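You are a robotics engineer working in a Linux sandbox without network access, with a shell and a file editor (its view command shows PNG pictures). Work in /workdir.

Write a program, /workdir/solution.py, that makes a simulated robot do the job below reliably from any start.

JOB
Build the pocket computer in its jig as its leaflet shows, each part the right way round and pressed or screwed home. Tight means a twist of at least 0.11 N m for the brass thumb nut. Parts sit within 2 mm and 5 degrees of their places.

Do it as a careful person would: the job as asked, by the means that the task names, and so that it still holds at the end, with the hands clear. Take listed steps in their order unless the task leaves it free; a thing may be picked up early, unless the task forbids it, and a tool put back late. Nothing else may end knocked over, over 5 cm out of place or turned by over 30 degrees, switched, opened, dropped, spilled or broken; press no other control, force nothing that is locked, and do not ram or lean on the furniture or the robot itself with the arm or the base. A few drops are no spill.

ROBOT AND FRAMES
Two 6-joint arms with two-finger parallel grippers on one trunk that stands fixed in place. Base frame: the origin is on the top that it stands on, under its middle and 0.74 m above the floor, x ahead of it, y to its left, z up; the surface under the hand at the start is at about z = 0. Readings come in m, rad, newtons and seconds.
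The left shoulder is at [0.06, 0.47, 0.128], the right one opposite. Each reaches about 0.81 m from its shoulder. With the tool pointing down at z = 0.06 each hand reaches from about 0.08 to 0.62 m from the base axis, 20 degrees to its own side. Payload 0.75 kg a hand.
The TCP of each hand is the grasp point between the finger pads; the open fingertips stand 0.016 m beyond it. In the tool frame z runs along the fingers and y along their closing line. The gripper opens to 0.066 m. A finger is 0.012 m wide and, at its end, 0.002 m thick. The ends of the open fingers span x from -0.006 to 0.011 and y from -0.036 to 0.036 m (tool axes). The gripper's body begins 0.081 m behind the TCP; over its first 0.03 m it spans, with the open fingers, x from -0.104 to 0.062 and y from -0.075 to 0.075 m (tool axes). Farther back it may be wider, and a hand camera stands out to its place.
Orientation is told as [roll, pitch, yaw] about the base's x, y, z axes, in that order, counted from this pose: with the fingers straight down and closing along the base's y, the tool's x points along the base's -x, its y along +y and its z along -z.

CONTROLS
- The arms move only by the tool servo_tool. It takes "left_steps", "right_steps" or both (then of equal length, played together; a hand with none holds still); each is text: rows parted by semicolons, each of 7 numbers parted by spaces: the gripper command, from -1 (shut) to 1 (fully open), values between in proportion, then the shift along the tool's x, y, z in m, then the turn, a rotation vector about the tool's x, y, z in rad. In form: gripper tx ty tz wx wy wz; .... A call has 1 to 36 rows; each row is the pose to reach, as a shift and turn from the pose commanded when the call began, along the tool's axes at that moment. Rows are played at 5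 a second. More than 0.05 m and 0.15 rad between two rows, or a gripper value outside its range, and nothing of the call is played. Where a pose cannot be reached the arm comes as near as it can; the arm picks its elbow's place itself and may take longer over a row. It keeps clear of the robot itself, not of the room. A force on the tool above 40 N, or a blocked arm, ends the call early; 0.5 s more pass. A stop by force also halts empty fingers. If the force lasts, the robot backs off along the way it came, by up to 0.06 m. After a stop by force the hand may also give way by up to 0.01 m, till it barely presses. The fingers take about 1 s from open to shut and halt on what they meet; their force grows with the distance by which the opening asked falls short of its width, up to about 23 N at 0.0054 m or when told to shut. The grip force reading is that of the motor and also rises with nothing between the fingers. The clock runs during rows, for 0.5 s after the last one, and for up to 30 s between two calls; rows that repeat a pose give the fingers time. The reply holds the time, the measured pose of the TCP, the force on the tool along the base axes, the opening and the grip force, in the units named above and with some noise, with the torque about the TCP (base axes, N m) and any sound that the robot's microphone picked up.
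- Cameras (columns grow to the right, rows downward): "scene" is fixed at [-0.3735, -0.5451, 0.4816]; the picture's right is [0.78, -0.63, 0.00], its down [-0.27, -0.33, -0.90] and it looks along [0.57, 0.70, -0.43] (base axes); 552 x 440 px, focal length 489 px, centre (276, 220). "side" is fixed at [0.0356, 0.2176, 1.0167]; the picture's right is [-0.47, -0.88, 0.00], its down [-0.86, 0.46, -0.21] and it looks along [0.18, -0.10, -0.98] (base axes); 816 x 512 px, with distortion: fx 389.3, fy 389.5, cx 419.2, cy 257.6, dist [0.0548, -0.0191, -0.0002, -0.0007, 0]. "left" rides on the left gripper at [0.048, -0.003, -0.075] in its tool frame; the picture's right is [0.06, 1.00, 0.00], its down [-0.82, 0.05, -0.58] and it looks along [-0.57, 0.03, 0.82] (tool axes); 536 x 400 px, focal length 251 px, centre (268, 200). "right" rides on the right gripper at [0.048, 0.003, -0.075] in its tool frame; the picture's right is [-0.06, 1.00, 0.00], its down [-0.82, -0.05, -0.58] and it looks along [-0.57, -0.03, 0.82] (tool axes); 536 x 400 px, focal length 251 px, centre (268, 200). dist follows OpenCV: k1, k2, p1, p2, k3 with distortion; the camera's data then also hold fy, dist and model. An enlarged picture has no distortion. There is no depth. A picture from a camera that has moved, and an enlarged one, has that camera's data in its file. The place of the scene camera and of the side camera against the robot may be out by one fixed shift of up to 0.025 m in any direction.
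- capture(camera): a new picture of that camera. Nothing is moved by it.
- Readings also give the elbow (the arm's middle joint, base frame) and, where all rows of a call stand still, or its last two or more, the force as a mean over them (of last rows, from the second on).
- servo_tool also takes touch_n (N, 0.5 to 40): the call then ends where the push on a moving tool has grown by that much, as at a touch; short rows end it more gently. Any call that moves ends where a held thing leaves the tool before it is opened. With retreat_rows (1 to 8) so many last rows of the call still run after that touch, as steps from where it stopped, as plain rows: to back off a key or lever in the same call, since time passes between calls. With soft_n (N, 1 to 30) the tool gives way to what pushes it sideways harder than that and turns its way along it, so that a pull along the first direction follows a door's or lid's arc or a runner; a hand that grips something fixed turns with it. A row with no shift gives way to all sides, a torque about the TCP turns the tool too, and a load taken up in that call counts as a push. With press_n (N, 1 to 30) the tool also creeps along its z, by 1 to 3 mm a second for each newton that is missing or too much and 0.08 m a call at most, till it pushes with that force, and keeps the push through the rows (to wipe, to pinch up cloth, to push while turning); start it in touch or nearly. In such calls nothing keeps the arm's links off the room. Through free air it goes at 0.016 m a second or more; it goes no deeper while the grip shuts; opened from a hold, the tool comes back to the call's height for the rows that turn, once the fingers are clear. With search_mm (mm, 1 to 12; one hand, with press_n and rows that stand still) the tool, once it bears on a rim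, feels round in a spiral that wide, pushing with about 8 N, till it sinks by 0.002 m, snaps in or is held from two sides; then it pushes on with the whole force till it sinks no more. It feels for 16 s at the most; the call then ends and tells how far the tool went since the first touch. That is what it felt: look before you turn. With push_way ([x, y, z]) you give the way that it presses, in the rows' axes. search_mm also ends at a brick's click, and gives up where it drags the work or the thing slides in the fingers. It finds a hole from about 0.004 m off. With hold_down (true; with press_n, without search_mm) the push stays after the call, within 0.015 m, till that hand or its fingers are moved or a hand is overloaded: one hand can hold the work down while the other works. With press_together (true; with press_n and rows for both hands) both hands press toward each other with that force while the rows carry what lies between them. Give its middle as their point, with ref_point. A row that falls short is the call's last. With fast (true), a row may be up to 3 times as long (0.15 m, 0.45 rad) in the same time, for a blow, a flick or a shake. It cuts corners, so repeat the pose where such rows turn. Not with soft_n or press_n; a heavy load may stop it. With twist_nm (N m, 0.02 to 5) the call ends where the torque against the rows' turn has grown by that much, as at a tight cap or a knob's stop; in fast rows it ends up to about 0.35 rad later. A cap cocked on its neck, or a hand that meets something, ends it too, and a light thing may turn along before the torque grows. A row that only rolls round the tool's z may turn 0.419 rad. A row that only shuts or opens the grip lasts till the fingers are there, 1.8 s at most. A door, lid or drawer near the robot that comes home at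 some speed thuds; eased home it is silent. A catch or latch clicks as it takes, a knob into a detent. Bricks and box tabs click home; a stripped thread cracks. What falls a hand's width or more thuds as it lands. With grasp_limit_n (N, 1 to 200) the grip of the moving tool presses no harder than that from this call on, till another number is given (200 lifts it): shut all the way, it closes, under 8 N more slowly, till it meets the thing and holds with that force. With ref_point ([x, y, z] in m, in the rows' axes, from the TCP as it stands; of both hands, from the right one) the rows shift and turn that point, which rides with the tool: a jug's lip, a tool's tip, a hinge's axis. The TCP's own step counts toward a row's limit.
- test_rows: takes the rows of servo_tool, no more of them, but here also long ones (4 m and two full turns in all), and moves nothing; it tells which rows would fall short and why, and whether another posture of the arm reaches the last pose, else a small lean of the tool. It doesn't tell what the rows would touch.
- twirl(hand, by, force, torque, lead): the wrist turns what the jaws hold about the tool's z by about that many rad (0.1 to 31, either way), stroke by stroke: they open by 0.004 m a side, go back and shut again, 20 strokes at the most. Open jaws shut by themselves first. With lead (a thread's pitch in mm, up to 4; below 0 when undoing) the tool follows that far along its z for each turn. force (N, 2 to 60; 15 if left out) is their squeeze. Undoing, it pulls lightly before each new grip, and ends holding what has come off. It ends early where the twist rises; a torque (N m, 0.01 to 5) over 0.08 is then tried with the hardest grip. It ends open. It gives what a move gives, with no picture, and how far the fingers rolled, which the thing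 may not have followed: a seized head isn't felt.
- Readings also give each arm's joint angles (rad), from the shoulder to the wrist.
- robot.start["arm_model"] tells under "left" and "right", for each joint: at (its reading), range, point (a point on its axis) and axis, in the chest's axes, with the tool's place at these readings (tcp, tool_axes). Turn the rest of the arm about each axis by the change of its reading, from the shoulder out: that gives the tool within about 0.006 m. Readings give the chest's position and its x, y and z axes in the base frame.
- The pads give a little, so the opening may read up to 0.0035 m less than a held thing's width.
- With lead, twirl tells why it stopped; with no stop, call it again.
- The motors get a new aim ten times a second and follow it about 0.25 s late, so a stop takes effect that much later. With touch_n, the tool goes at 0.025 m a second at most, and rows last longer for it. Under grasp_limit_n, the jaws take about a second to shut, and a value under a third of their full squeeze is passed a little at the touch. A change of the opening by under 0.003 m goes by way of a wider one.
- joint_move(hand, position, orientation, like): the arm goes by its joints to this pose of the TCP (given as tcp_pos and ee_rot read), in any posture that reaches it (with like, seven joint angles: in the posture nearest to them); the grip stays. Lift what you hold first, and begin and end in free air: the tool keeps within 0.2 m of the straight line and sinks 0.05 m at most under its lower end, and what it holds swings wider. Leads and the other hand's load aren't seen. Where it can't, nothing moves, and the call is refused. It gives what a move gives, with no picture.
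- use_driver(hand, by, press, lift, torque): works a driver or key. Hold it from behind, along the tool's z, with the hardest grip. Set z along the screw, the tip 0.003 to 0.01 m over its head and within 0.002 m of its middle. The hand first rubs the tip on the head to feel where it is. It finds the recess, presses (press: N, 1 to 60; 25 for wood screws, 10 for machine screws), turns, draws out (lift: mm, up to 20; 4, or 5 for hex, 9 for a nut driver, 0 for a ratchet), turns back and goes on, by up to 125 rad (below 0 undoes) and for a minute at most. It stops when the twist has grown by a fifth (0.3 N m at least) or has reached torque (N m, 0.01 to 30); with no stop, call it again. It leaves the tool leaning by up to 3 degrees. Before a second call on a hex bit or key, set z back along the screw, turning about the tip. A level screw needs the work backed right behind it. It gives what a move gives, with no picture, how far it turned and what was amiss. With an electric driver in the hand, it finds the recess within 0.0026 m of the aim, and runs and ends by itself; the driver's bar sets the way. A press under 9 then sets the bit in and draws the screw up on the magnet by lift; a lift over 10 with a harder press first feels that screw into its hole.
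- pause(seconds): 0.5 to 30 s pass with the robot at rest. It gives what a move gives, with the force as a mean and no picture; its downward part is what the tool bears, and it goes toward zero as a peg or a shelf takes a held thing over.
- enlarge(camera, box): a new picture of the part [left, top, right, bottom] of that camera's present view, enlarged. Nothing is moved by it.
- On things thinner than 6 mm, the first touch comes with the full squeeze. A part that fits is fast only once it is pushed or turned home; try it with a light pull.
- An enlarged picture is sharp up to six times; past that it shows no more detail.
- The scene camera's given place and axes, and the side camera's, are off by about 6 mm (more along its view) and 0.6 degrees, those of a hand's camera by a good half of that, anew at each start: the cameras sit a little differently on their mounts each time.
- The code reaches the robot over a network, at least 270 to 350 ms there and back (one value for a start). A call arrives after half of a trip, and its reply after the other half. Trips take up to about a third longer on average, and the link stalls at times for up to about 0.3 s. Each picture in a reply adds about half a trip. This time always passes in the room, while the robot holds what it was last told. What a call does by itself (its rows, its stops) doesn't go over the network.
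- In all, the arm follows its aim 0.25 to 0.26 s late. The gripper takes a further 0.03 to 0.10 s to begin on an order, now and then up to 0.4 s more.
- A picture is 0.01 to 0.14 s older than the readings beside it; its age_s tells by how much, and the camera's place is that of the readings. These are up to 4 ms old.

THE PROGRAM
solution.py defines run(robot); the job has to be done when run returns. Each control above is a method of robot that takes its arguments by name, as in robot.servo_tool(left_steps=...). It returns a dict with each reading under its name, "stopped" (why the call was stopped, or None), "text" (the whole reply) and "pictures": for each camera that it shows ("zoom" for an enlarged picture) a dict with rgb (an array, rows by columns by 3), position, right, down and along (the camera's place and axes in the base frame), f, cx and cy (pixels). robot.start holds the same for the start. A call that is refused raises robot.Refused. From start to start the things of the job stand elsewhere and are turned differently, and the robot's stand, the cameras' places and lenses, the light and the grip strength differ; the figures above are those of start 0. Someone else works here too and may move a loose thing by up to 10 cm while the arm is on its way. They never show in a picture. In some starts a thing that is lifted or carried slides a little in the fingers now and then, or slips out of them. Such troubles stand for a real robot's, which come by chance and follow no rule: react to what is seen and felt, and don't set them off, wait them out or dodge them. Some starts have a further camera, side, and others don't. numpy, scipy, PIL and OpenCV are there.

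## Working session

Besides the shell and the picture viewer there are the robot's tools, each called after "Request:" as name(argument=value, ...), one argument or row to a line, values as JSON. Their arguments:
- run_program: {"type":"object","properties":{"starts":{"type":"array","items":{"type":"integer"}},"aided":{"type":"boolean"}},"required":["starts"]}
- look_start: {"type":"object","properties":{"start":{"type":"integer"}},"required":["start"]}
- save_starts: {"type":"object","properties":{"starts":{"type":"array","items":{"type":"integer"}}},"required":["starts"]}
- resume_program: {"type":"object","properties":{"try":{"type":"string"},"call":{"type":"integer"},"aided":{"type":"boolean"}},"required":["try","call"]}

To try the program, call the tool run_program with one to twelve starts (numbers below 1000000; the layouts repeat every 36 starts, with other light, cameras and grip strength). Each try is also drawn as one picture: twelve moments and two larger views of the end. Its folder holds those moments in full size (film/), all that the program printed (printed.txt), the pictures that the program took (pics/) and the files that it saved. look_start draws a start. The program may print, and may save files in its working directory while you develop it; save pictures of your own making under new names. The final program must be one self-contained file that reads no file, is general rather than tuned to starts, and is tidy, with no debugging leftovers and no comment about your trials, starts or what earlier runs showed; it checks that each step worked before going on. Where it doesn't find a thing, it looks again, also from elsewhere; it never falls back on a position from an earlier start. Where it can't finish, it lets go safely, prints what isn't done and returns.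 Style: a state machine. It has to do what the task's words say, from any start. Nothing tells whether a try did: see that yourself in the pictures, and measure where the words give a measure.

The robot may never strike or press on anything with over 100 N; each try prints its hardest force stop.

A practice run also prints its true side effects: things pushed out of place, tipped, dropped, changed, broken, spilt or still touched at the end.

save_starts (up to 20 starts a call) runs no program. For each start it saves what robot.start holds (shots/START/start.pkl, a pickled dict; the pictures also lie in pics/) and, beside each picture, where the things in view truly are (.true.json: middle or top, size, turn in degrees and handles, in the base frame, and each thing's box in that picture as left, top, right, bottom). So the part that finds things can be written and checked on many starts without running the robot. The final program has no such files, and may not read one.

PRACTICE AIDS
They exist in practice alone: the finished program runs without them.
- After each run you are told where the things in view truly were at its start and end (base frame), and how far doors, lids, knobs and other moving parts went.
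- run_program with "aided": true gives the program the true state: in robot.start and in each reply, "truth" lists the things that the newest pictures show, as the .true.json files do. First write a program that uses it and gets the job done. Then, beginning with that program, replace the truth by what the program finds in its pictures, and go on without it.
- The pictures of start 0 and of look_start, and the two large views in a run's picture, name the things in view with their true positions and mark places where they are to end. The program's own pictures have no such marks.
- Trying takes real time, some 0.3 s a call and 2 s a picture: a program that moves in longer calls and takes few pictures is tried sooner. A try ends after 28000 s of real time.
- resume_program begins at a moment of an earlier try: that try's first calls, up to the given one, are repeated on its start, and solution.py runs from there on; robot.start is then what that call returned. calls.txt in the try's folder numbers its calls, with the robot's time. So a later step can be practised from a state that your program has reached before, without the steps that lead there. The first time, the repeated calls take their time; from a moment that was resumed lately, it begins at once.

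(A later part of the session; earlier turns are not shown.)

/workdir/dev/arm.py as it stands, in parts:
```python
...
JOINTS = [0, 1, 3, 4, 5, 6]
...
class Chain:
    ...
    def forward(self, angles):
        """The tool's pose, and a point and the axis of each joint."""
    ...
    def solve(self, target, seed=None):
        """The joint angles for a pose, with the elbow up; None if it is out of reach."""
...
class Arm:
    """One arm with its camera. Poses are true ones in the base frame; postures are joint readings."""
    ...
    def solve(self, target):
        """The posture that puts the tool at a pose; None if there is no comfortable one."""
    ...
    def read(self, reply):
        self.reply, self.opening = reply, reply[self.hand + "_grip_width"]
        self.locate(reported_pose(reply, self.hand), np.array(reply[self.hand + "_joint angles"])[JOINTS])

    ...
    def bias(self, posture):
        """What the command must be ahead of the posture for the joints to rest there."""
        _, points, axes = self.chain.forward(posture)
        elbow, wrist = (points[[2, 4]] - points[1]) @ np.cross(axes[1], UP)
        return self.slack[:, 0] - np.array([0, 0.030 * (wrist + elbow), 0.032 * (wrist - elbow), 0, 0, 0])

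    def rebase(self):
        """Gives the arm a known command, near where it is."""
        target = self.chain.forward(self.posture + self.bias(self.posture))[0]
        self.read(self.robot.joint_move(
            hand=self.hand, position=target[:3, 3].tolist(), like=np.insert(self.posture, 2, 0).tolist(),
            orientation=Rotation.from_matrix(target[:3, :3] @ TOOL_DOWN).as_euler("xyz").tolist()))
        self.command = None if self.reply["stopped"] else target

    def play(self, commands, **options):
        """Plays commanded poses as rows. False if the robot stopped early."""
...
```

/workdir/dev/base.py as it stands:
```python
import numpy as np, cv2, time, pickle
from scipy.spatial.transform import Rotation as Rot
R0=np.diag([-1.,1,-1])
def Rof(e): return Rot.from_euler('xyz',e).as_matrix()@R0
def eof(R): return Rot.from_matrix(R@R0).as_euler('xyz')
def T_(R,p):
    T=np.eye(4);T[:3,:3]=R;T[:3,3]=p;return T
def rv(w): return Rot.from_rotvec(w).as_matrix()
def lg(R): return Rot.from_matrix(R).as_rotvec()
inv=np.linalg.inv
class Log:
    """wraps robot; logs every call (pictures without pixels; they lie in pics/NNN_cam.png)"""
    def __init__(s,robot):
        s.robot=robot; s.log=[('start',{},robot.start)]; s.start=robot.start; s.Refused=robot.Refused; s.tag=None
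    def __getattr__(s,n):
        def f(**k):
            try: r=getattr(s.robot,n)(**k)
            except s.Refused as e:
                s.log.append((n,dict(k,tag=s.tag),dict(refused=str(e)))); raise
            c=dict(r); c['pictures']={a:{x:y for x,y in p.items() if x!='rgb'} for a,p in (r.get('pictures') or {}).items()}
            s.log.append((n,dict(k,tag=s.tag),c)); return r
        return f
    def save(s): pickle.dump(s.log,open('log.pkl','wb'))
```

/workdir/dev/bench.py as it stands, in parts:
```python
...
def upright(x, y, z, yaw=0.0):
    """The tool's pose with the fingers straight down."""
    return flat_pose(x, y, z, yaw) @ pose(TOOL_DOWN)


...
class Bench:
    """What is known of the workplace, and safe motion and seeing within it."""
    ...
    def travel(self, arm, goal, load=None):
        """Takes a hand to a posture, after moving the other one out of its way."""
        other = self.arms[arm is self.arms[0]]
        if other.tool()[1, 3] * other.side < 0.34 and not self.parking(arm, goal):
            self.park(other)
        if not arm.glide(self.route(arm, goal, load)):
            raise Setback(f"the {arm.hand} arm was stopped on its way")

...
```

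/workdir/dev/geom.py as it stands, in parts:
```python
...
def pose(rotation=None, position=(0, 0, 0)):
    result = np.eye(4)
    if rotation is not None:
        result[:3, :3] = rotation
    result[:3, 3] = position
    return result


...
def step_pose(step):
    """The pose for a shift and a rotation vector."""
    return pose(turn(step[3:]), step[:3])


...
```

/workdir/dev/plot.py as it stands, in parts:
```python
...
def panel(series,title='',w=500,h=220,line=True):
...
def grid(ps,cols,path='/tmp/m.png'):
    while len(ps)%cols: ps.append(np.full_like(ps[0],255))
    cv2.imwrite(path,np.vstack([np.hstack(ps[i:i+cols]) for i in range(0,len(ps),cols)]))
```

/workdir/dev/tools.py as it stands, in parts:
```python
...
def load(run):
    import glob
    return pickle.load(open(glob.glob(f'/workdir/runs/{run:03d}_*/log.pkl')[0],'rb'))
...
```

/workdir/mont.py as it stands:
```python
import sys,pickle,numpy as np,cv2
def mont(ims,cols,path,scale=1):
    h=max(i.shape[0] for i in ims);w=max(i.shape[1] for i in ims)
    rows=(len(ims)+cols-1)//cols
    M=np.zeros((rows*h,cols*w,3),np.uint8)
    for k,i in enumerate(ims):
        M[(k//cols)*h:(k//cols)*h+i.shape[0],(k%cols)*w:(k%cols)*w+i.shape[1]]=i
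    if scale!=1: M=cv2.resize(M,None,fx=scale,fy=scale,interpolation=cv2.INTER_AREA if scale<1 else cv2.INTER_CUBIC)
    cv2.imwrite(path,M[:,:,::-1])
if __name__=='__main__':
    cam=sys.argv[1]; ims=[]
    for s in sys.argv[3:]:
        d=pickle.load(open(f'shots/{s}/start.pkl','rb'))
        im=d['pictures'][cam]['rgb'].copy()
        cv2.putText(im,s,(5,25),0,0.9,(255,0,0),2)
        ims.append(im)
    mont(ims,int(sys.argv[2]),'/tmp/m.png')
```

```bash
cd /workdir/runs; for s in 0 1 4 21 30 14; do grep -E '^(left|right|t )' 008_start$s/out.txt; done; head -60 008_start0/out.txt | tail -58 | cut -c1-190
```

```text
left [-0.    0.08  0.01 -1.66 -0.02  0.07  3.26 -2.62  0.29 -0.07 -0.4  -0.26  0.   -0.    0.24] [248.03 152.81   0.     0.     0.   -89.43]
right [ 0.84 -0.37  0.05 -0.48 -2.95  3.04 -1.99  2.32  2.47  0.21 -0.32  0.03 -0.05 -0.33 -0.38] [247.46 152.8    0.     0.     0.   -89.56]
t 106.0 104.37978458404541
left [-0.   -0.16  0.01 -0.38  1.78  1.51 -6.29  0.66  6.16  0.42 -0.12 -0.46  0.   -0.    0.24] [240.22   0.98   0.     0.     0.   -89.96]
right [-0.3  -0.32 -0.01  3.21 -1.89  2.22 -3.05 -1.18 -0.99 -0.24  0.05  0.04 -0.03 -1.18 -0.06] [246.03   4.63   0.     0.     0.   -89.28]
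t 102.1 102.65628790855408
left [-0.    0.01  0.21 -4.43  2.57  0.21  4.42  3.07 -4.92  0.04 -0.54 -0.11  0.   -0.    0.51] [246.33   9.66   0.     0.     0.   -88.55]
right [ 0.2  -0.25  0.04  0.28  1.63  0.84  2.97 -1.47  1.22  0.32 -0.11  0.11  0.08  2.16 -0.14] [236.15   3.14   0.     0.     0.   -89.75]
t 106.5 106.30285906791687
left [-0.    0.02 -0.17 -1.19 -1.65 -2.35 -2.88 -0.84  5.2   0.41 -0.2  -0.03  0.    0.   -0.22] [254.74   3.07   0.     0.     0.   -89.57]
right [-0.98 -0.06 -0.02  2.42 -1.43  4.5   0.38  0.55 -1.1   0.    0.17 -0.15  0.1  -0.25 -0.31] [251.38   2.02   0.     0.     0.   -89.97]
t 102.3 102.79217004776001
left [-0.   -0.26  0.16  1.04 -0.9   4.01  1.15  2.41  3.53  0.05 -0.2  -0.04  0.    0.    0.06] [195.4   98.37   0.    -0.    -0.   -90.13]
right [ 0.23 -0.3   0.06  0.38 -1.55 -0.55  2.86  0.68 -2.29 -0.08  0.05 -0.15 -0.04 -1.1  -0.53] [197.52 100.49   0.     0.     0.   -89.81]
t 102.9 99.65996742248535
left [ 0.    0.4  -0.23 -4.15 -2.14 -1.3  -1.63 -0.11  8.4   0.33  0.41 -0.08 -0.   -0.    0.55] [213.02   6.12   0.     0.     0.   -88.93]
right [ 0.25  0.06 -0.09 -1.49 -1.15  0.91 -0.88  3.53  1.13 -0.03 -0.39 -0.08  0.09  1.72 -0.41] [201.64   0.48   0.    -0.    -0.   -90.3 ]
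t 102.6 97.57414960861206
[[ 0.36 -0.02  0.62  0.04 -0.34 -0.07]
 [-0.33 -0.16  0.3   0.05  0.18  0.  ]
 [ 0.14  0.34 -0.02 -0.38 -0.05 -0.  ]
 [ 0.07  0.07  0.08 -0.07  0.1   0.01]
 [-0.43 -0.1  -0.07  0.21 -0.26  0.01]
 [ 0.3  -0.25 -0.02  0.08 -0.01  0.03]
 [-0.26 -0.53  0.08 -0.02 -0.05 -0.02]
 [ 0.05 -0.17  0.34 -0.02 -0.4   0.01]
 [ 0.09 -0.12 -0.36  0.22 -0.04 -0.05]
 [-0.17  0.26  0.08  0.11 -0.14 -0.02]
 [ 0.32  0.3   0.02 -0.02  0.12  0.01]
 [-0.08 -0.07  0.29 -0.09 -0.08 -0.01]
 [-0.05 -0.01  0.04 -0.18 -0.38 -0.06]
 [-0.05  0.04  0.03 -0.15 -0.37  0.03]
 [-0.02  0.02  0.01 -0.13 -0.3   0.04]
 [-0.03  0.06  0.06 -0.13 -0.07  0.06]
 [-0.01  0.04  0.04 -0.1  -0.07  0.05]
 [-0.03  0.07  0.1  -0.07 -0.03  0.09]
 [-0.   -0.   -0.05  0.2  -0.29  0.03]
 [-0.   -0.03  0.01  0.22 -0.28  0.  ]
 [ 0.   -0.02 -0.02  0.16 -0.16  0.  ]
 [ 0.01 -0.05  0.03  0.12 -0.02 -0.03]
 [ 0.   -0.03  0.    0.09 -0.04 -0.03]
 [-0.01 -0.04  0.04  0.02 -0.05 -0.03]] [0.99, 0.99, 0.98, 0.97, 0.98, 0.99, 1.0, 1.0, 0.96, 0.95, 0.98, 0.91] [0.99, 0.99, 0.93, 0.99, 0.98, 1.0, 0.91, 1.0, 0.88, 1.0, 1.0, 0.99]
t 106.0 104.37978458404541
0 0 miss [0.1  2.19 0.93] dq [ 0.   -2.02  0.    3.61 -9.09 -5.47] short [ 0.43 -0.8   2.19  2.32 -0.31  0.5 ] tilt [0.1  0.46 0.03]
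0 1 miss [-0.85 -0.2  -0.26] dq [0.   0.55 0.   3.32 2.28 0.  ] short [-0.33 -2.16 -0.14  2.33 -0.62 -0.28] tilt [0.25 0.17 0.02]
0 2 miss [-0.21  0.38  1.08] dq [ 0.   -2.24  0.    1.57 -0.78  0.  ] short [ 0.36 -1.95  0.43 -0.08  5.37  0.86] tilt [0.22 0.57 0.03]
0 3 miss [-0.61 -1.04  0.83] dq [ 0.   -1.69  0.    0.76  5.88  0.  ] short [-0.31  5.58  0.95 -1.4   0.12 -1.97] tilt [ 0.29  0.74 -0.09]
0 4 miss [  0.4   -0.85 -22.97] dq [  0.    23.69  39.19  -3.2  -52.19  -1.3 ] short [ 0.83 -3.06  4.04 -1.59 -4.87  4.72] tilt [ 0.46 -0.08  0.21]
0 5 miss [0.18 0.65 0.22] dq [ 0.   -0.49  0.    0.31 -2.98  3.53] short [-0.63 -0.24  1.2   2.15  0.87 -4.37] tilt [ 0.27  0.17 -0.18]
0 6 miss [-0.32 -0.43 -0.23] dq [ 0.    0.48  0.    0.68  2.3  -3.32] short [-0.1   0.64 -0.38 -0.61 -0.04 -5.2 ] tilt [ 0.38  0.06 -0.3 ]
0 7 miss [ 0.21  0.01 -0.2 ] dq [ 0.    0.41  0.   -0.85 -0.5  -5.05] short [ 0.51 -0.98  1.99  2.09 -2.28 -1.26] tilt [ 0.25 -0.06 -0.07]
0 8 miss [ 0.32  0.39 -4.1 ] dq [ 0.    8.45  0.   -0.69 -4.72  0.  ] short [-0.05 -1.83 -1.29  0.52 -1.33  1.54] tilt [ 0.34 -0.52  0.04]
0 9 miss [0.23 0.78 1.25] dq [ 0.   -2.62  0.    0.39 -2.95  0.  ] short [ 0.02  2.57  1.33 -1.58  0.58 -1.28] tilt [ 0.26  0.06 -0.07]
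0 10 miss [ 0.03 -0.76 -1.62] dq [ 0.    3.36  0.   -1.53  2.18  0.  ] short [ 0.67  4.17 -1.75  1.29  1.97  1.98] tilt [ 0.13 -0.06  0.05]
0 11 miss [-0.62  0.06 -1.52] dq [0.   3.13 0.   2.86 0.   0.  ] short [-0.39 -5.48  1.33 -2.3  -2.14 -1.39] tilt [ 0.57 -0.48 -0.09]
[[-0.09 -1.66 -0.93  1.23  0.33 -0.65]
 [ 3.85 11.59 10.3   1.    1.69  4.45]]
1 0 miss [ 0.24 -0.19 -0.16] dq [ 0.    0.74  0.   -1.53  0.    1.4 ] short [-0.76 -4.35  0.46  0.01 -0.24  0.13] tilt [-0.18  0.1   0.05]
1 1 miss [ 0.16 -0.02  0.79] dq [ 0.   -3.76  0.   -0.8   0.58  0.  ] short [ 0.75  5.89  1.04 -0.12  1.52  0.17] tilt [0.41 0.42 0.03]
1 2 miss [-0.52 -0.79 -1.52] dq [0.   7.22 0.   0.69 2.92 0.  ] short [-0.92 -3.51 -1.78 -0.07  1.57 -2.25] tilt [-0.29  0.05 -0.06]
1 3 miss [0.37 0.3  1.21] dq [ 0.   -5.81  0.   -1.06 -0.8   0.  ] short [ 3.75 -3.02  1.63 -2.2  -2.6   6.15] tilt [-0.13  0.06  0.05]
1 4 miss [ -1.07   0.83 -19.82] dq [  0.    34.21  46.52   6.69 -82.38  -1.89] short [-2.06  0.18  3.21  1.95 -4.64 -6.17] tilt [-0.01 -0.15 -0.21]
1 5 miss [ 0.29  0.58 -1.14] dq [ 0.    5.4   0.    0.   -4.62 -3.58] short [-0.74 -1.97  0.83 -2.42 -1.82  5.02] tilt [-0.15 -0.35  0.26]
1 6 miss [ 0.66 -0.05  0.19] dq [ 0.   -0.97  0.   -3.33 -0.74  6.18] short [ 2.34  3.16 -0.03  2.34  0.28  0.59] tilt [-0.01  0.03 -0.03]
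1 7 miss [-0.95  0.17 -0.65] dq [ 0.    3.16  0.    4.96  0.   -3.06] short [ 1.43  3.02  0.41 -1.91 -1.37  1.75] tilt [ 0.08 -0.31 -0.04]
1 8 miss [ 1.96  1.3  -4.75] dq [  0.    22.42   0.    -6.42 -15.94   2.46] short [ 1.86  5.16 -0.65 -5.34  6.06 -0.06] tilt [ 0.27 -0.15 -0.26]
1 9 miss [-0.05 -1.51 -0.91] dq [ 0.    4.22  0.   -3.27  5.02 -2.88] short [ 3.06 -6.    0.07 -1.21 -0.07  3.61] tilt [-0.56 -0.44 -0.01]
1 10 miss [-0.22  0.54  1.23] dq [ 0.   -5.82  0.    2.31  0.   -1.3 ] short [-0.78  1.92  0.14  2.45  0.18 -2.44] tilt [-0.15 -0.23 -0.02]
1 11 miss [-0.36 -0.08 -0.44] dq [0.   2.08 0.   1.55 0.37 0.  ] short [ 1.04  3.23 -0.9   0.4  -6.2   1.77] tilt [-0.45 -0.44 -0.01]
[[-1.11 -1.22  0.43  1.04 -2.36  0.88]
 [ 4.11  7.68 10.47  1.6   1.53  5.06]]
2 0 miss [ 1.45  0.58 -1.8 ] dq [ 0.    4.18  0.   -3.35 -7.22  5.08] short [-0.11  1.83  0.98  3.09 -0.04 -0.04] tilt [0.62 0.23 0.06]
2 1 miss [-0.68  0.11 -1.07] dq [0.   2.47 0.   2.86 1.24 0.  ] short [ 0.32  0.59  0.21  1.66 -1.98 -1.34] tilt [ 0.33  0.25 -0.06]
2 2 miss [-0.13  0.57 -0.31] dq [ 0.    0.74  0.    2.34 -1.71 -1.71] short [ 0.41  0.46  0.25  3.47  3.21 -1.61] tilt [ 0.61  0.23 -0.05]
2 3 miss [-1.19  0.   -0.27] dq [ 0.    0.62  0.    4.35  3.54 -2.31] short [-0.14 -0.71  2.41 -0.74  3.53 -0.8 ] tilt [ 0.6  -0.05 -0.05]
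2 4 miss [ -1.89  -3.14 -20.39] dq [  0.    17.28  45.36  -3.47 -52.29   0.  ] short [ 0.27  0.71 13.17 -4.02 -5.48  0.79] tilt [ 0.48 -0.05 -0.03]
```

```bash
cd /workdir/dev; cat > k2.py <<'E'
from tools import *
from arm import *
from plot import *
L=pickle.load(open(f'/workdir/runs/008_start{sys.argv[1]}/log.pkl','rb'))
class R: start=L[0][2]
A=Arm(R,'right'); C=None; rec=[]
for n,k,r in L[1:]:
    if n=='joint_move' and k['hand']=='right':
        C=pose(Rotation.from_euler('xyz',k['orientation']).as_matrix()@TOOL_DOWN,k['position']); qc=A.posture
    if n=='servo_tool' and 'right_steps' in k:
        rows=np.array([[float(x) for x in row.split()] for row in k['right_steps'].split(';')])
        Ts=[C@step_pose(x[1:]) for x in rows]; C=Ts[-1]; qs=[]
        for T in Ts: qc=A.chain.solve(T,qc); qs.append(qc)
        A.read(r); rec.append((np.array(qs),A.posture,np.array(r['right_joint angles'])[JOINTS],r))
ps_=[]
for blk in (rec[-39:-26],rec[-26:-13]):
  for j in range(6):
    ref=blk[1][1][j]; t=0; sc=[[],[]]; sq=[[],[]]; sj=[[],[]]
    for i,(qs,q,qj,r) in enumerate(blk):
        if i==5: ref=q[j]
        if i not in(0,5):
            for k,c in enumerate(qs): sc[0].append(i-1+(k+1)/(len(qs)+1)); sc[1].append((c[j]-ref-A.bias(q)[j])*1e3)
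        sq[0].append(i); sq[1].append((q[j]-ref)*1e3); sj[0].append(i); sj[1].append((qj[j]-ref)*1e3)
    ps_.append(panel([sc,sq,sj],f'j{j}',640,260))
grid(ps_,3)
print(rec[-1][3]['text'])
E
python3 k2.py 0
```

```text
time_s: 171.4
left_tcp_pos: [0.2582, 0.3756, 0.2007]
left_ee_rot: [-0.026, 0.009, 0.002]
left_force: [-0.2, -0.4, -0.1]
left_moment: [0.0, 0.03, -0.01]
left_grip_width: 0.066
left_grasp_force: 0.1
left_joint angles: [0.419, -0.461, 0.0, 2.107, 0.028, 1.492, 0.417]
left_elbow: [-0.0129, 0.502, 0.423]
right_tcp_pos: [0.3447, -0.1628, 0.0729]
right_ee_rot: [-0.063, -0.009, -0.967]
right_force: [5.2, 5.1, 0.0]
right_moment: [-0.06, 0.08, -0.01]
right_grip_width: 0.066
right_grasp_force: 0.0
right_joint angles: [0.82, 0.34, 0.0, 1.639, 0.007, 1.227, 1.784]
right_elbow: [0.1661, -0.3559, 0.3909]
right joints allow a turn about the tool's z of: [1.222, -4.712]
chest position: [0.0001, -0.0001, 0.1281]
chest axes: [[1.0, 0.0, 0.0], [0.0, 1.0, 0.0], [0.0, 0.0, 1.0]]
```

View /tmp/m.png

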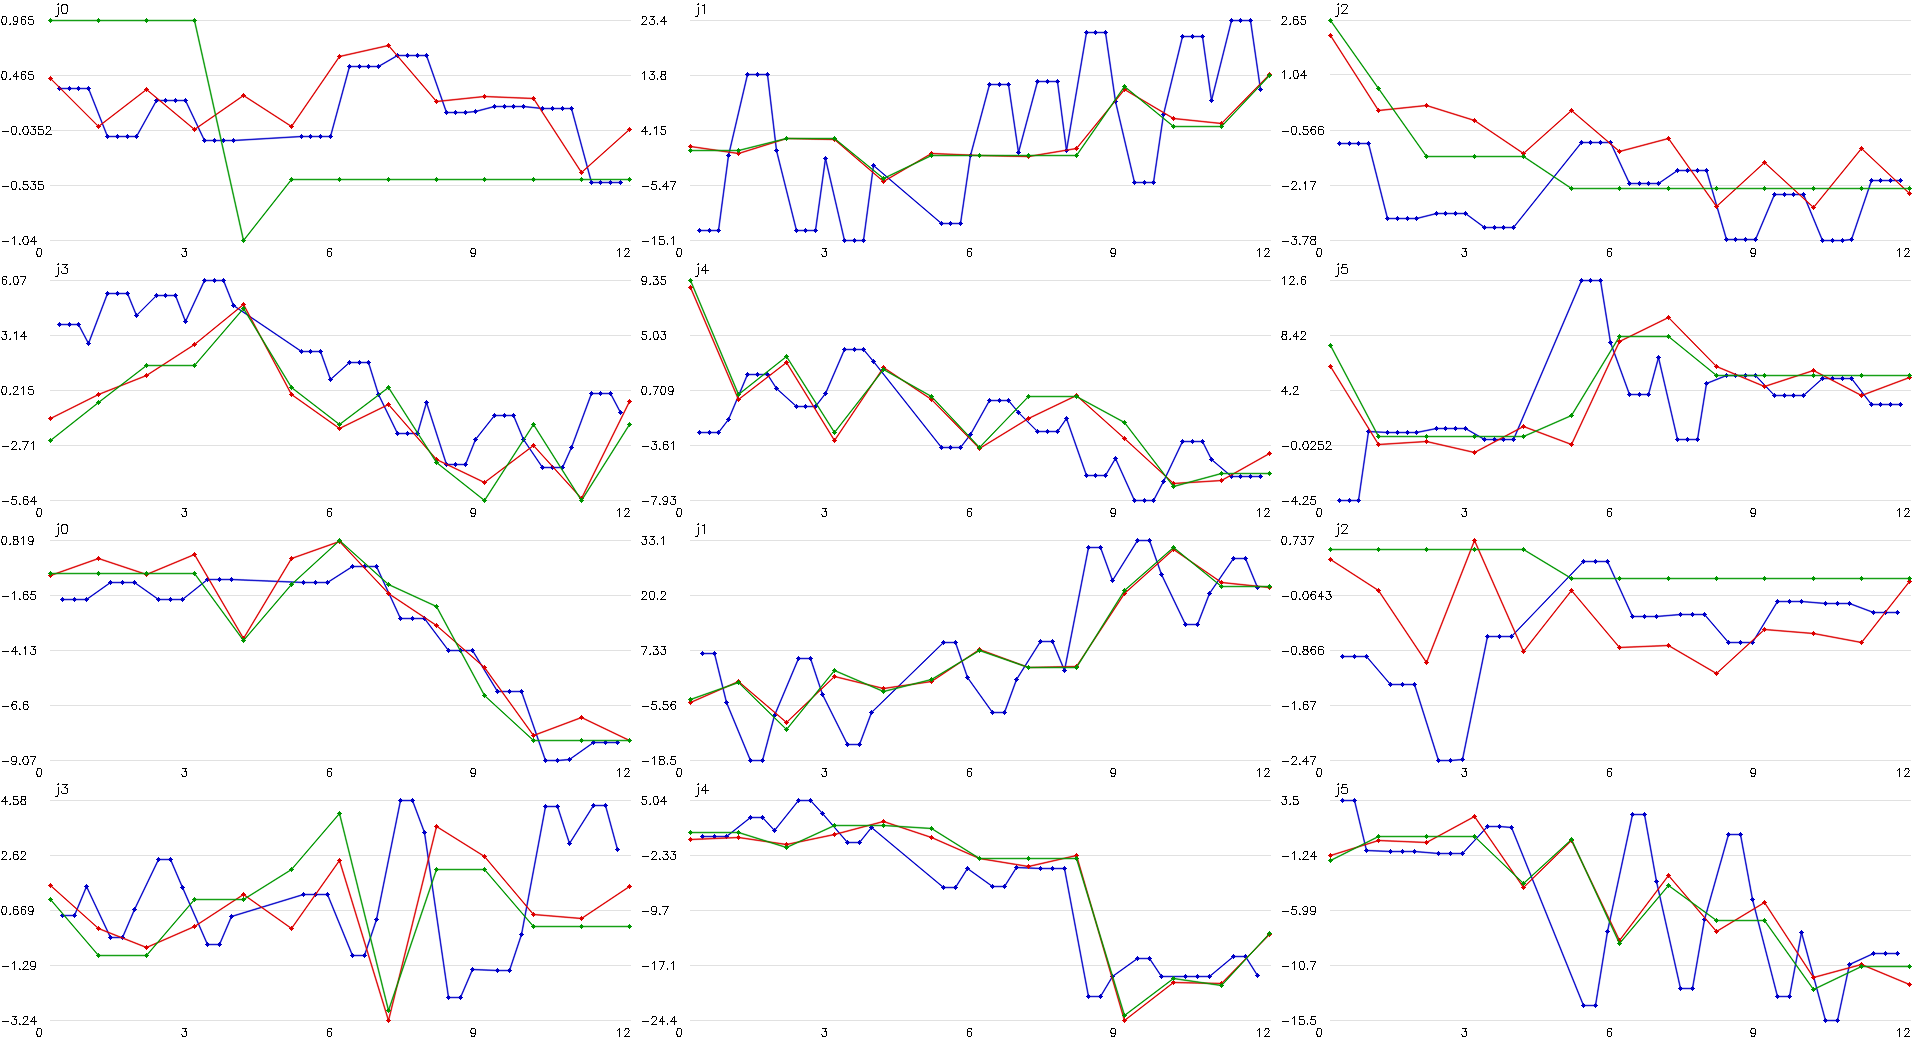

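```bash
cd /workdir; cat > solution.py <<'E'
import sys; sys.path.insert(0,'/workdir/dev')
from base import Log
from bench import *
def run(robot):
    robot=Log(robot); B=Bench(robot)
    try:
        for a in B.arms: a.rebase()
        a=B.arms[1]; B.travel(a,a.solve(upright(.245,-.02,.1,0.))); q=a.posture; c=q+a.bias(q); F=lambda c:a.chain.forward(c)[0]
        a.play([F(c)]*3)
        robot.tag='pause'
        for k in range(12): robot.pause(seconds=.5)
        robot.tag='still1'
        for k in range(14): a.play([F(c)])
        robot.tag='still5'
        for k in range(10): a.play([F(c)]*5)
        robot.tag='stair'
        for k in range(16): c=c+np.array([1,0,0,1,1,1])*1.5e-3; a.play([F(c)])
        for k in range(16): c=c-np.array([1,0,0,1,1,1])*1.5e-3; a.play([F(c)])
        robot.tag='stair4'
        for k in range(10): c=c+np.array([0,0,0,0,1,0])*1.5e-3; a.play([F(c)])
        for k in range(10): c=c-np.array([0,0,0,0,1,0])*1.5e-3; a.play([F(c)])
        robot.tag='j1'
        for k in range(14): a.play([F(c+np.array([0,9e-3*(-1)**k,0,0,0,0]))]*2+[F(c)])
    finally: robot.save()
E
cat > dev/k3.py <<'E'
from tools import *
from arm import *
from plot import *
import glob
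ps_=[]
for f in sorted(glob.glob(f'/workdir/runs/{sys.argv[1]}_*/log.pkl')):
  L=pickle.load(open(f,'rb'))
  class R: start=L[0][2]
  A=Arm(R,'right'); C=None; rec=[]
  for n,k,r in L[1:]:
    if n=='joint_move' and k['hand']=='right':
        C=pose(Rotation.from_euler('xyz',k['orientation']).as_matrix()@TOOL_DOWN,k['position']); qc=A.posture
    if n=='servo_tool' and 'right_steps' in k:
        rows=np.array([[float(x) for x in row.split()] for row in k['right_steps'].split(';')])
        C=C@step_pose(rows[-1][1:]); A.read(r); qc=A.chain.solve(C,A.posture)
    if k['tag'] and n!='capture': A.read(r); rec.append(np.r_[qc,A.posture,np.array(r['right_joint angles'])[JOINTS],r['right_tcp_pos']])
  rec=np.array(rec); t=np.arange(len(rec))
  for j in range(6): ps_.append(panel([(t,(rec[:,o+j]-rec[0,o+j])*1e3) for o in(0,6,12)],f'j{j}',640,240))
  for j in range(3): ps_.append(panel([(t,(rec[:,18+j]-rec[0,18+j])*1e3)],'xyz'[j],640,240))
grid(ps_,3)
E
```

```text
(no output)
```

Request:
run_program(
  starts=[0],
)

```text
start 0: the program ran to its end; ended at 135 s after 107 calls; force stops 0; side effects: none; picture: runs/009_start0/film.png
truly, at the start (base frame, m): main board middle [0.314, -0.174, 0.005], turned -98.0 degrees; round speaker middle [0.109, -0.263, 0.006], turned 160.0 degrees; middle frame middle [0.063, 0.25, 0.012], turned -134.0 degrees; processor module middle [0.396, -0.195, 0.004], turned -115.0 degrees; copper heat sink middle [0.122, 0.003, 0.005], turned -98.0 degrees; lithium cell middle [0.375, 0.19, 0.013], turned -90.0 degrees; lithium cell middle [0.426, 0.141, 0.009], turned 124.0 degrees; brass thumb nut middle [0.224, -0.006, 0.006], turned 151.0 degrees; brass thumb nut middle [0.275, -0.012, 0.006], turned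 -44.0 degrees; screen unit middle [0.392, 0.336, 0.006], turned -105.0 degrees; keyboard unit middle [0.381, -0.019, 0.006], turned 123.0 degrees; back shell middle [0.245, 0.15, 0.023], turned -90.0 degrees; pocket computer leaflet middle [0.572, 0.048, 0.133], turned -92.0 degrees; yellow banana plug middle [0.241, -0.308, 0.006], turned -1.0 degrees; black banana plug middle [0.305, -0.333, 0.006], turned -1.0 degrees; red banana plug middle [0.175, -0.288, 0.006], turned -1.0 degrees
truly, at the end (base frame, m): main board middle [0.314, -0.174, 0.005], turned -98.0 degrees; round speaker middle [0.109, -0.263, 0.006], turned 160.0 degrees; middle frame middle [0.063, 0.25, 0.012], turned -134.0 degrees; processor module middle [0.396, -0.195, 0.004], turned -115.0 degrees; copper heat sink middle [0.122, 0.003, 0.005], turned -98.0 degrees; lithium cell middle [0.375, 0.19, 0.013], turned -90.0 degrees; lithium cell middle [0.426, 0.141, 0.009], turned 124.0 degrees; brass thumb nut middle [0.224, -0.006, 0.006], turned 151.0 degrees; brass thumb nut middle [0.275, -0.012, 0.006], turned -44.0 degrees; screen unit middle [0.392, 0.336, 0.006], turned -105.0 degrees; keyboard unit middle [0.381, -0.019, 0.006], turned 123.0 degrees; back shell middle [0.245, 0.15, 0.023], turned -90.0 degrees; red banana plug middle [0.175, -0.288, 0.006], turned -1.0 degrees; yellow banana plug middle [0.241, -0.308, 0.006], turned -1.0 degrees; pocket computer leaflet middle [0.572, 0.048, 0.133], turned -92.0 degrees; black banana plug middle [0.305, -0.333, 0.006], turned -1.0 degrees
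```

```bash
cd /workdir/dev; python3 k3.py 009
```

```text
(no output)
```

View /tmp/m.png

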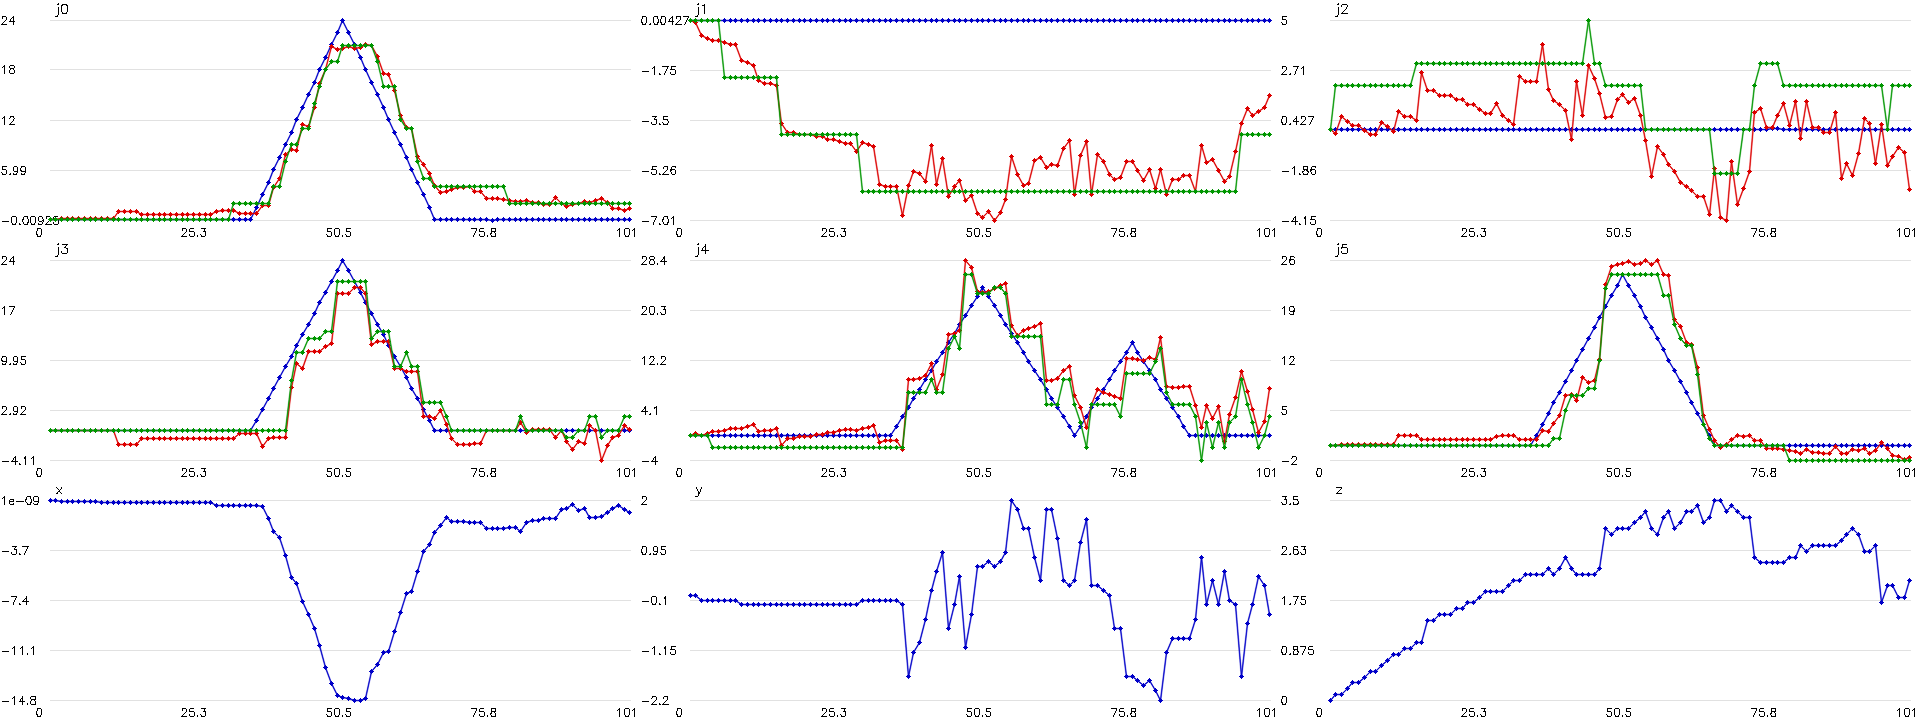

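```bash
cd /workdir/dev; cat > k4.py <<'E'
from tools import *
from arm import *
from plot import *
import glob
ps_=[]
for f in sorted(glob.glob(f'/workdir/runs/{sys.argv[1]}_*/log.pkl')):
  L=pickle.load(open(f,'rb'))
  class R: start=L[0][2]
  A=Arm(R,'right'); C=None; rec=[]
  for n,k,r in L[1:]:
    if k['tag'] and n!='capture':
        A.read(r); T,p,a=A.chain.forward(A.posture); F=np.array(r['right_force']); M=np.array(r['right_moment'])
        rad=np.cross(a[1],UP); rec.append(np.r_[F@rad,F@a[1],F[2],M@rad,M@a[1],M[2],r['time_s'],r['right_ee_rot']])
  rec=np.array(rec); t=np.arange(len(rec))
  for j in range(6): ps_.append(panel([(t,rec[:,j])],'Frad Ftan Fz Mrad Mtan Mz'.split()[j],640,240))
  for j in range(3): ps_.append(panel([(t,rec[:,7+j]*1e3)],'rpy'[j],640,240))
  print(np.diff(rec[:,6]))
grid(ps_,3)
E
python3 k4.py 009
```

```text
[1.3 1.4 1.4 1.3 1.4 1.3 1.4 1.4 1.3 1.4 1.4 1.  1.1 1.  1.1 1.1 1.  1.  1.1 1.1 1.  1.1 1.  1.1 1.1 1.8 1.9 1.9 1.8 1.8 1.9 1.9 1.8 1.9 1.8 1.1 1.  1.1 1.  1.1 1.  1.1
 1.  1.1 1.1 1.  1.1 1.  1.1 1.1 1.  1.1 1.  1.1 1.1 1.  1.1 1.  1.1 1.  1.1 1.  1.1 1.  1.1 1.1 1.2 1.1 1.1 1.1 1.  1.1 1.  1.1 1.1 1.  1.1 1.  1.1 1.  1.1 1.  1.1 1.
 1.1 1.  1.1 1.4 1.5 1.4 1.5 1.4 1.5 1.4 1.5 1.5 1.4 1.5 1.5 1.5 1.4]
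```

View /tmp/m.png

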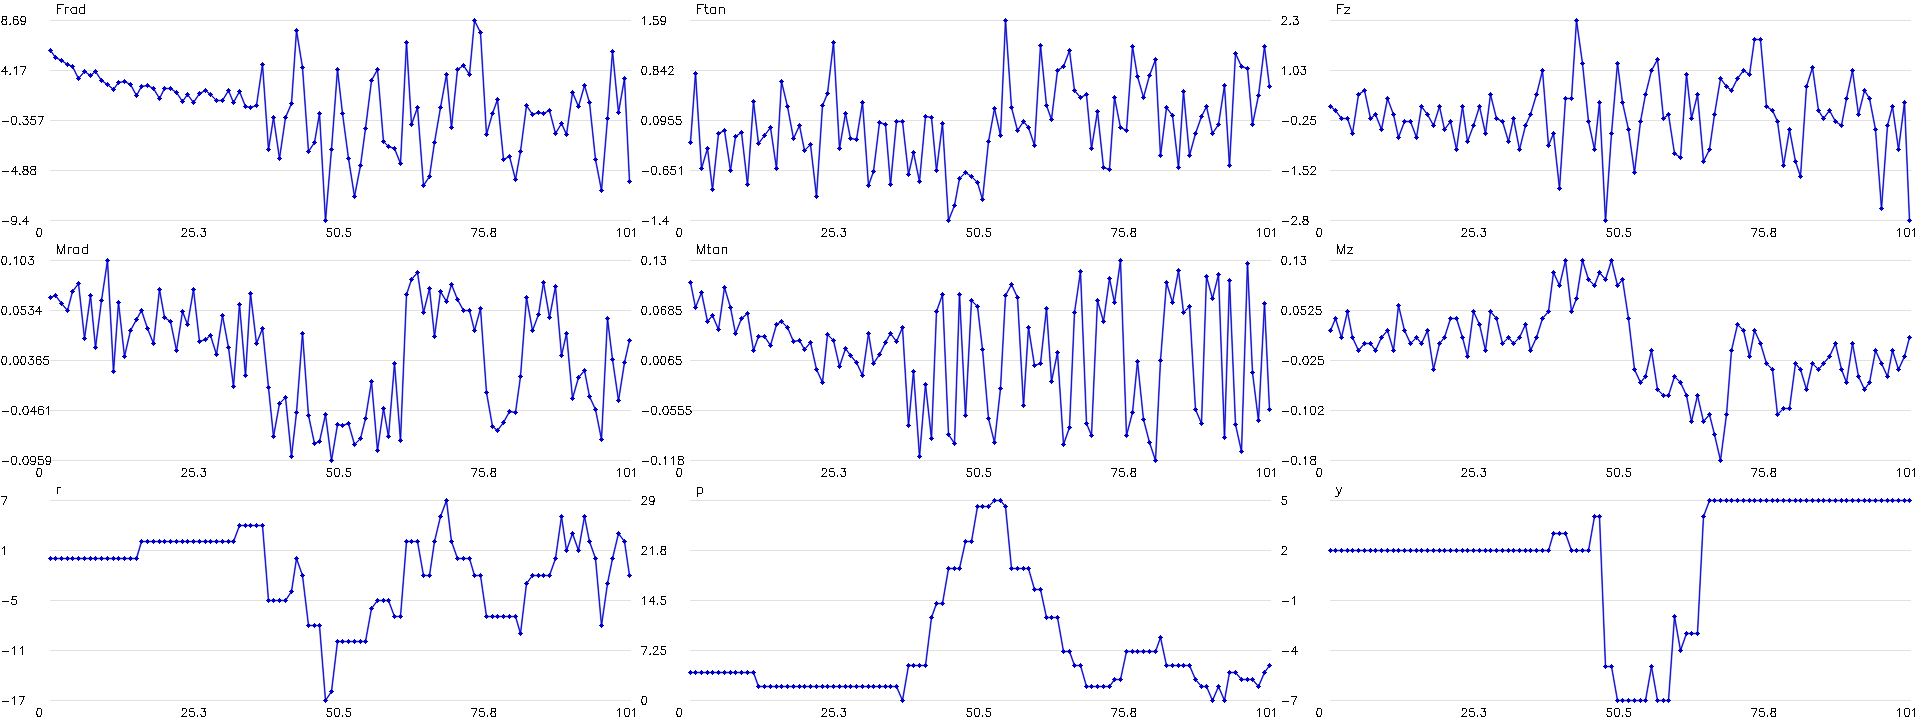

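```bash
cd /workdir; ls; ls dev runs; wc -l dev/*.py
```

```text
dev
mont.py
pics
runs
shots
solution.py
start0
tab.py
dev:
__pycache__
an1.py
arm.py
ba.py
base.py
bench.py
c1.py
c2.py
cal.pkl
f1.py
f2.py
f3.py
finder.py
geom.py
jigfit.pkl
k1.py
k2.py
k3.py
k4.py
kin.py
m1.py
m2.py
m3.py
m4.py
m5.py
m6.py
models.py
ov.py
plot.py
pm.py
solids.py
t1.py
t2.py
tools.py
vision.py
xc.pkl

runs:
003_start7
004_start7
005_start7
006_start7
007_start13
007_start26
007_start7
008_start0
008_start1
008_start14
008_start21
008_start30
008_start4
009_start0
   18 dev/an1.py
  191 dev/arm.py
   33 dev/ba.py
   23 dev/base.py
  206 dev/bench.py
   19 dev/c1.py
   38 dev/c2.py
   18 dev/f1.py
   19 dev/f2.py
   34 dev/f3.py
   97 dev/finder.py
   68 dev/geom.py
   22 dev/k1.py
   26 dev/k2.py
   20 dev/k3.py
   18 dev/k4.py
   25 dev/kin.py
   12 dev/m1.py
   13 dev/m2.py
   29 dev/m3.py
   15 dev/m4.py
   15 dev/m5.py
   19 dev/m6.py
  108 dev/models.py
   24 dev/ov.py
   19 dev/plot.py
   36 dev/pm.py
  103 dev/solids.py
   16 dev/t1.py
   16 dev/t2.py
   49 dev/tools.py
  171 dev/vision.py
 1520 total
```

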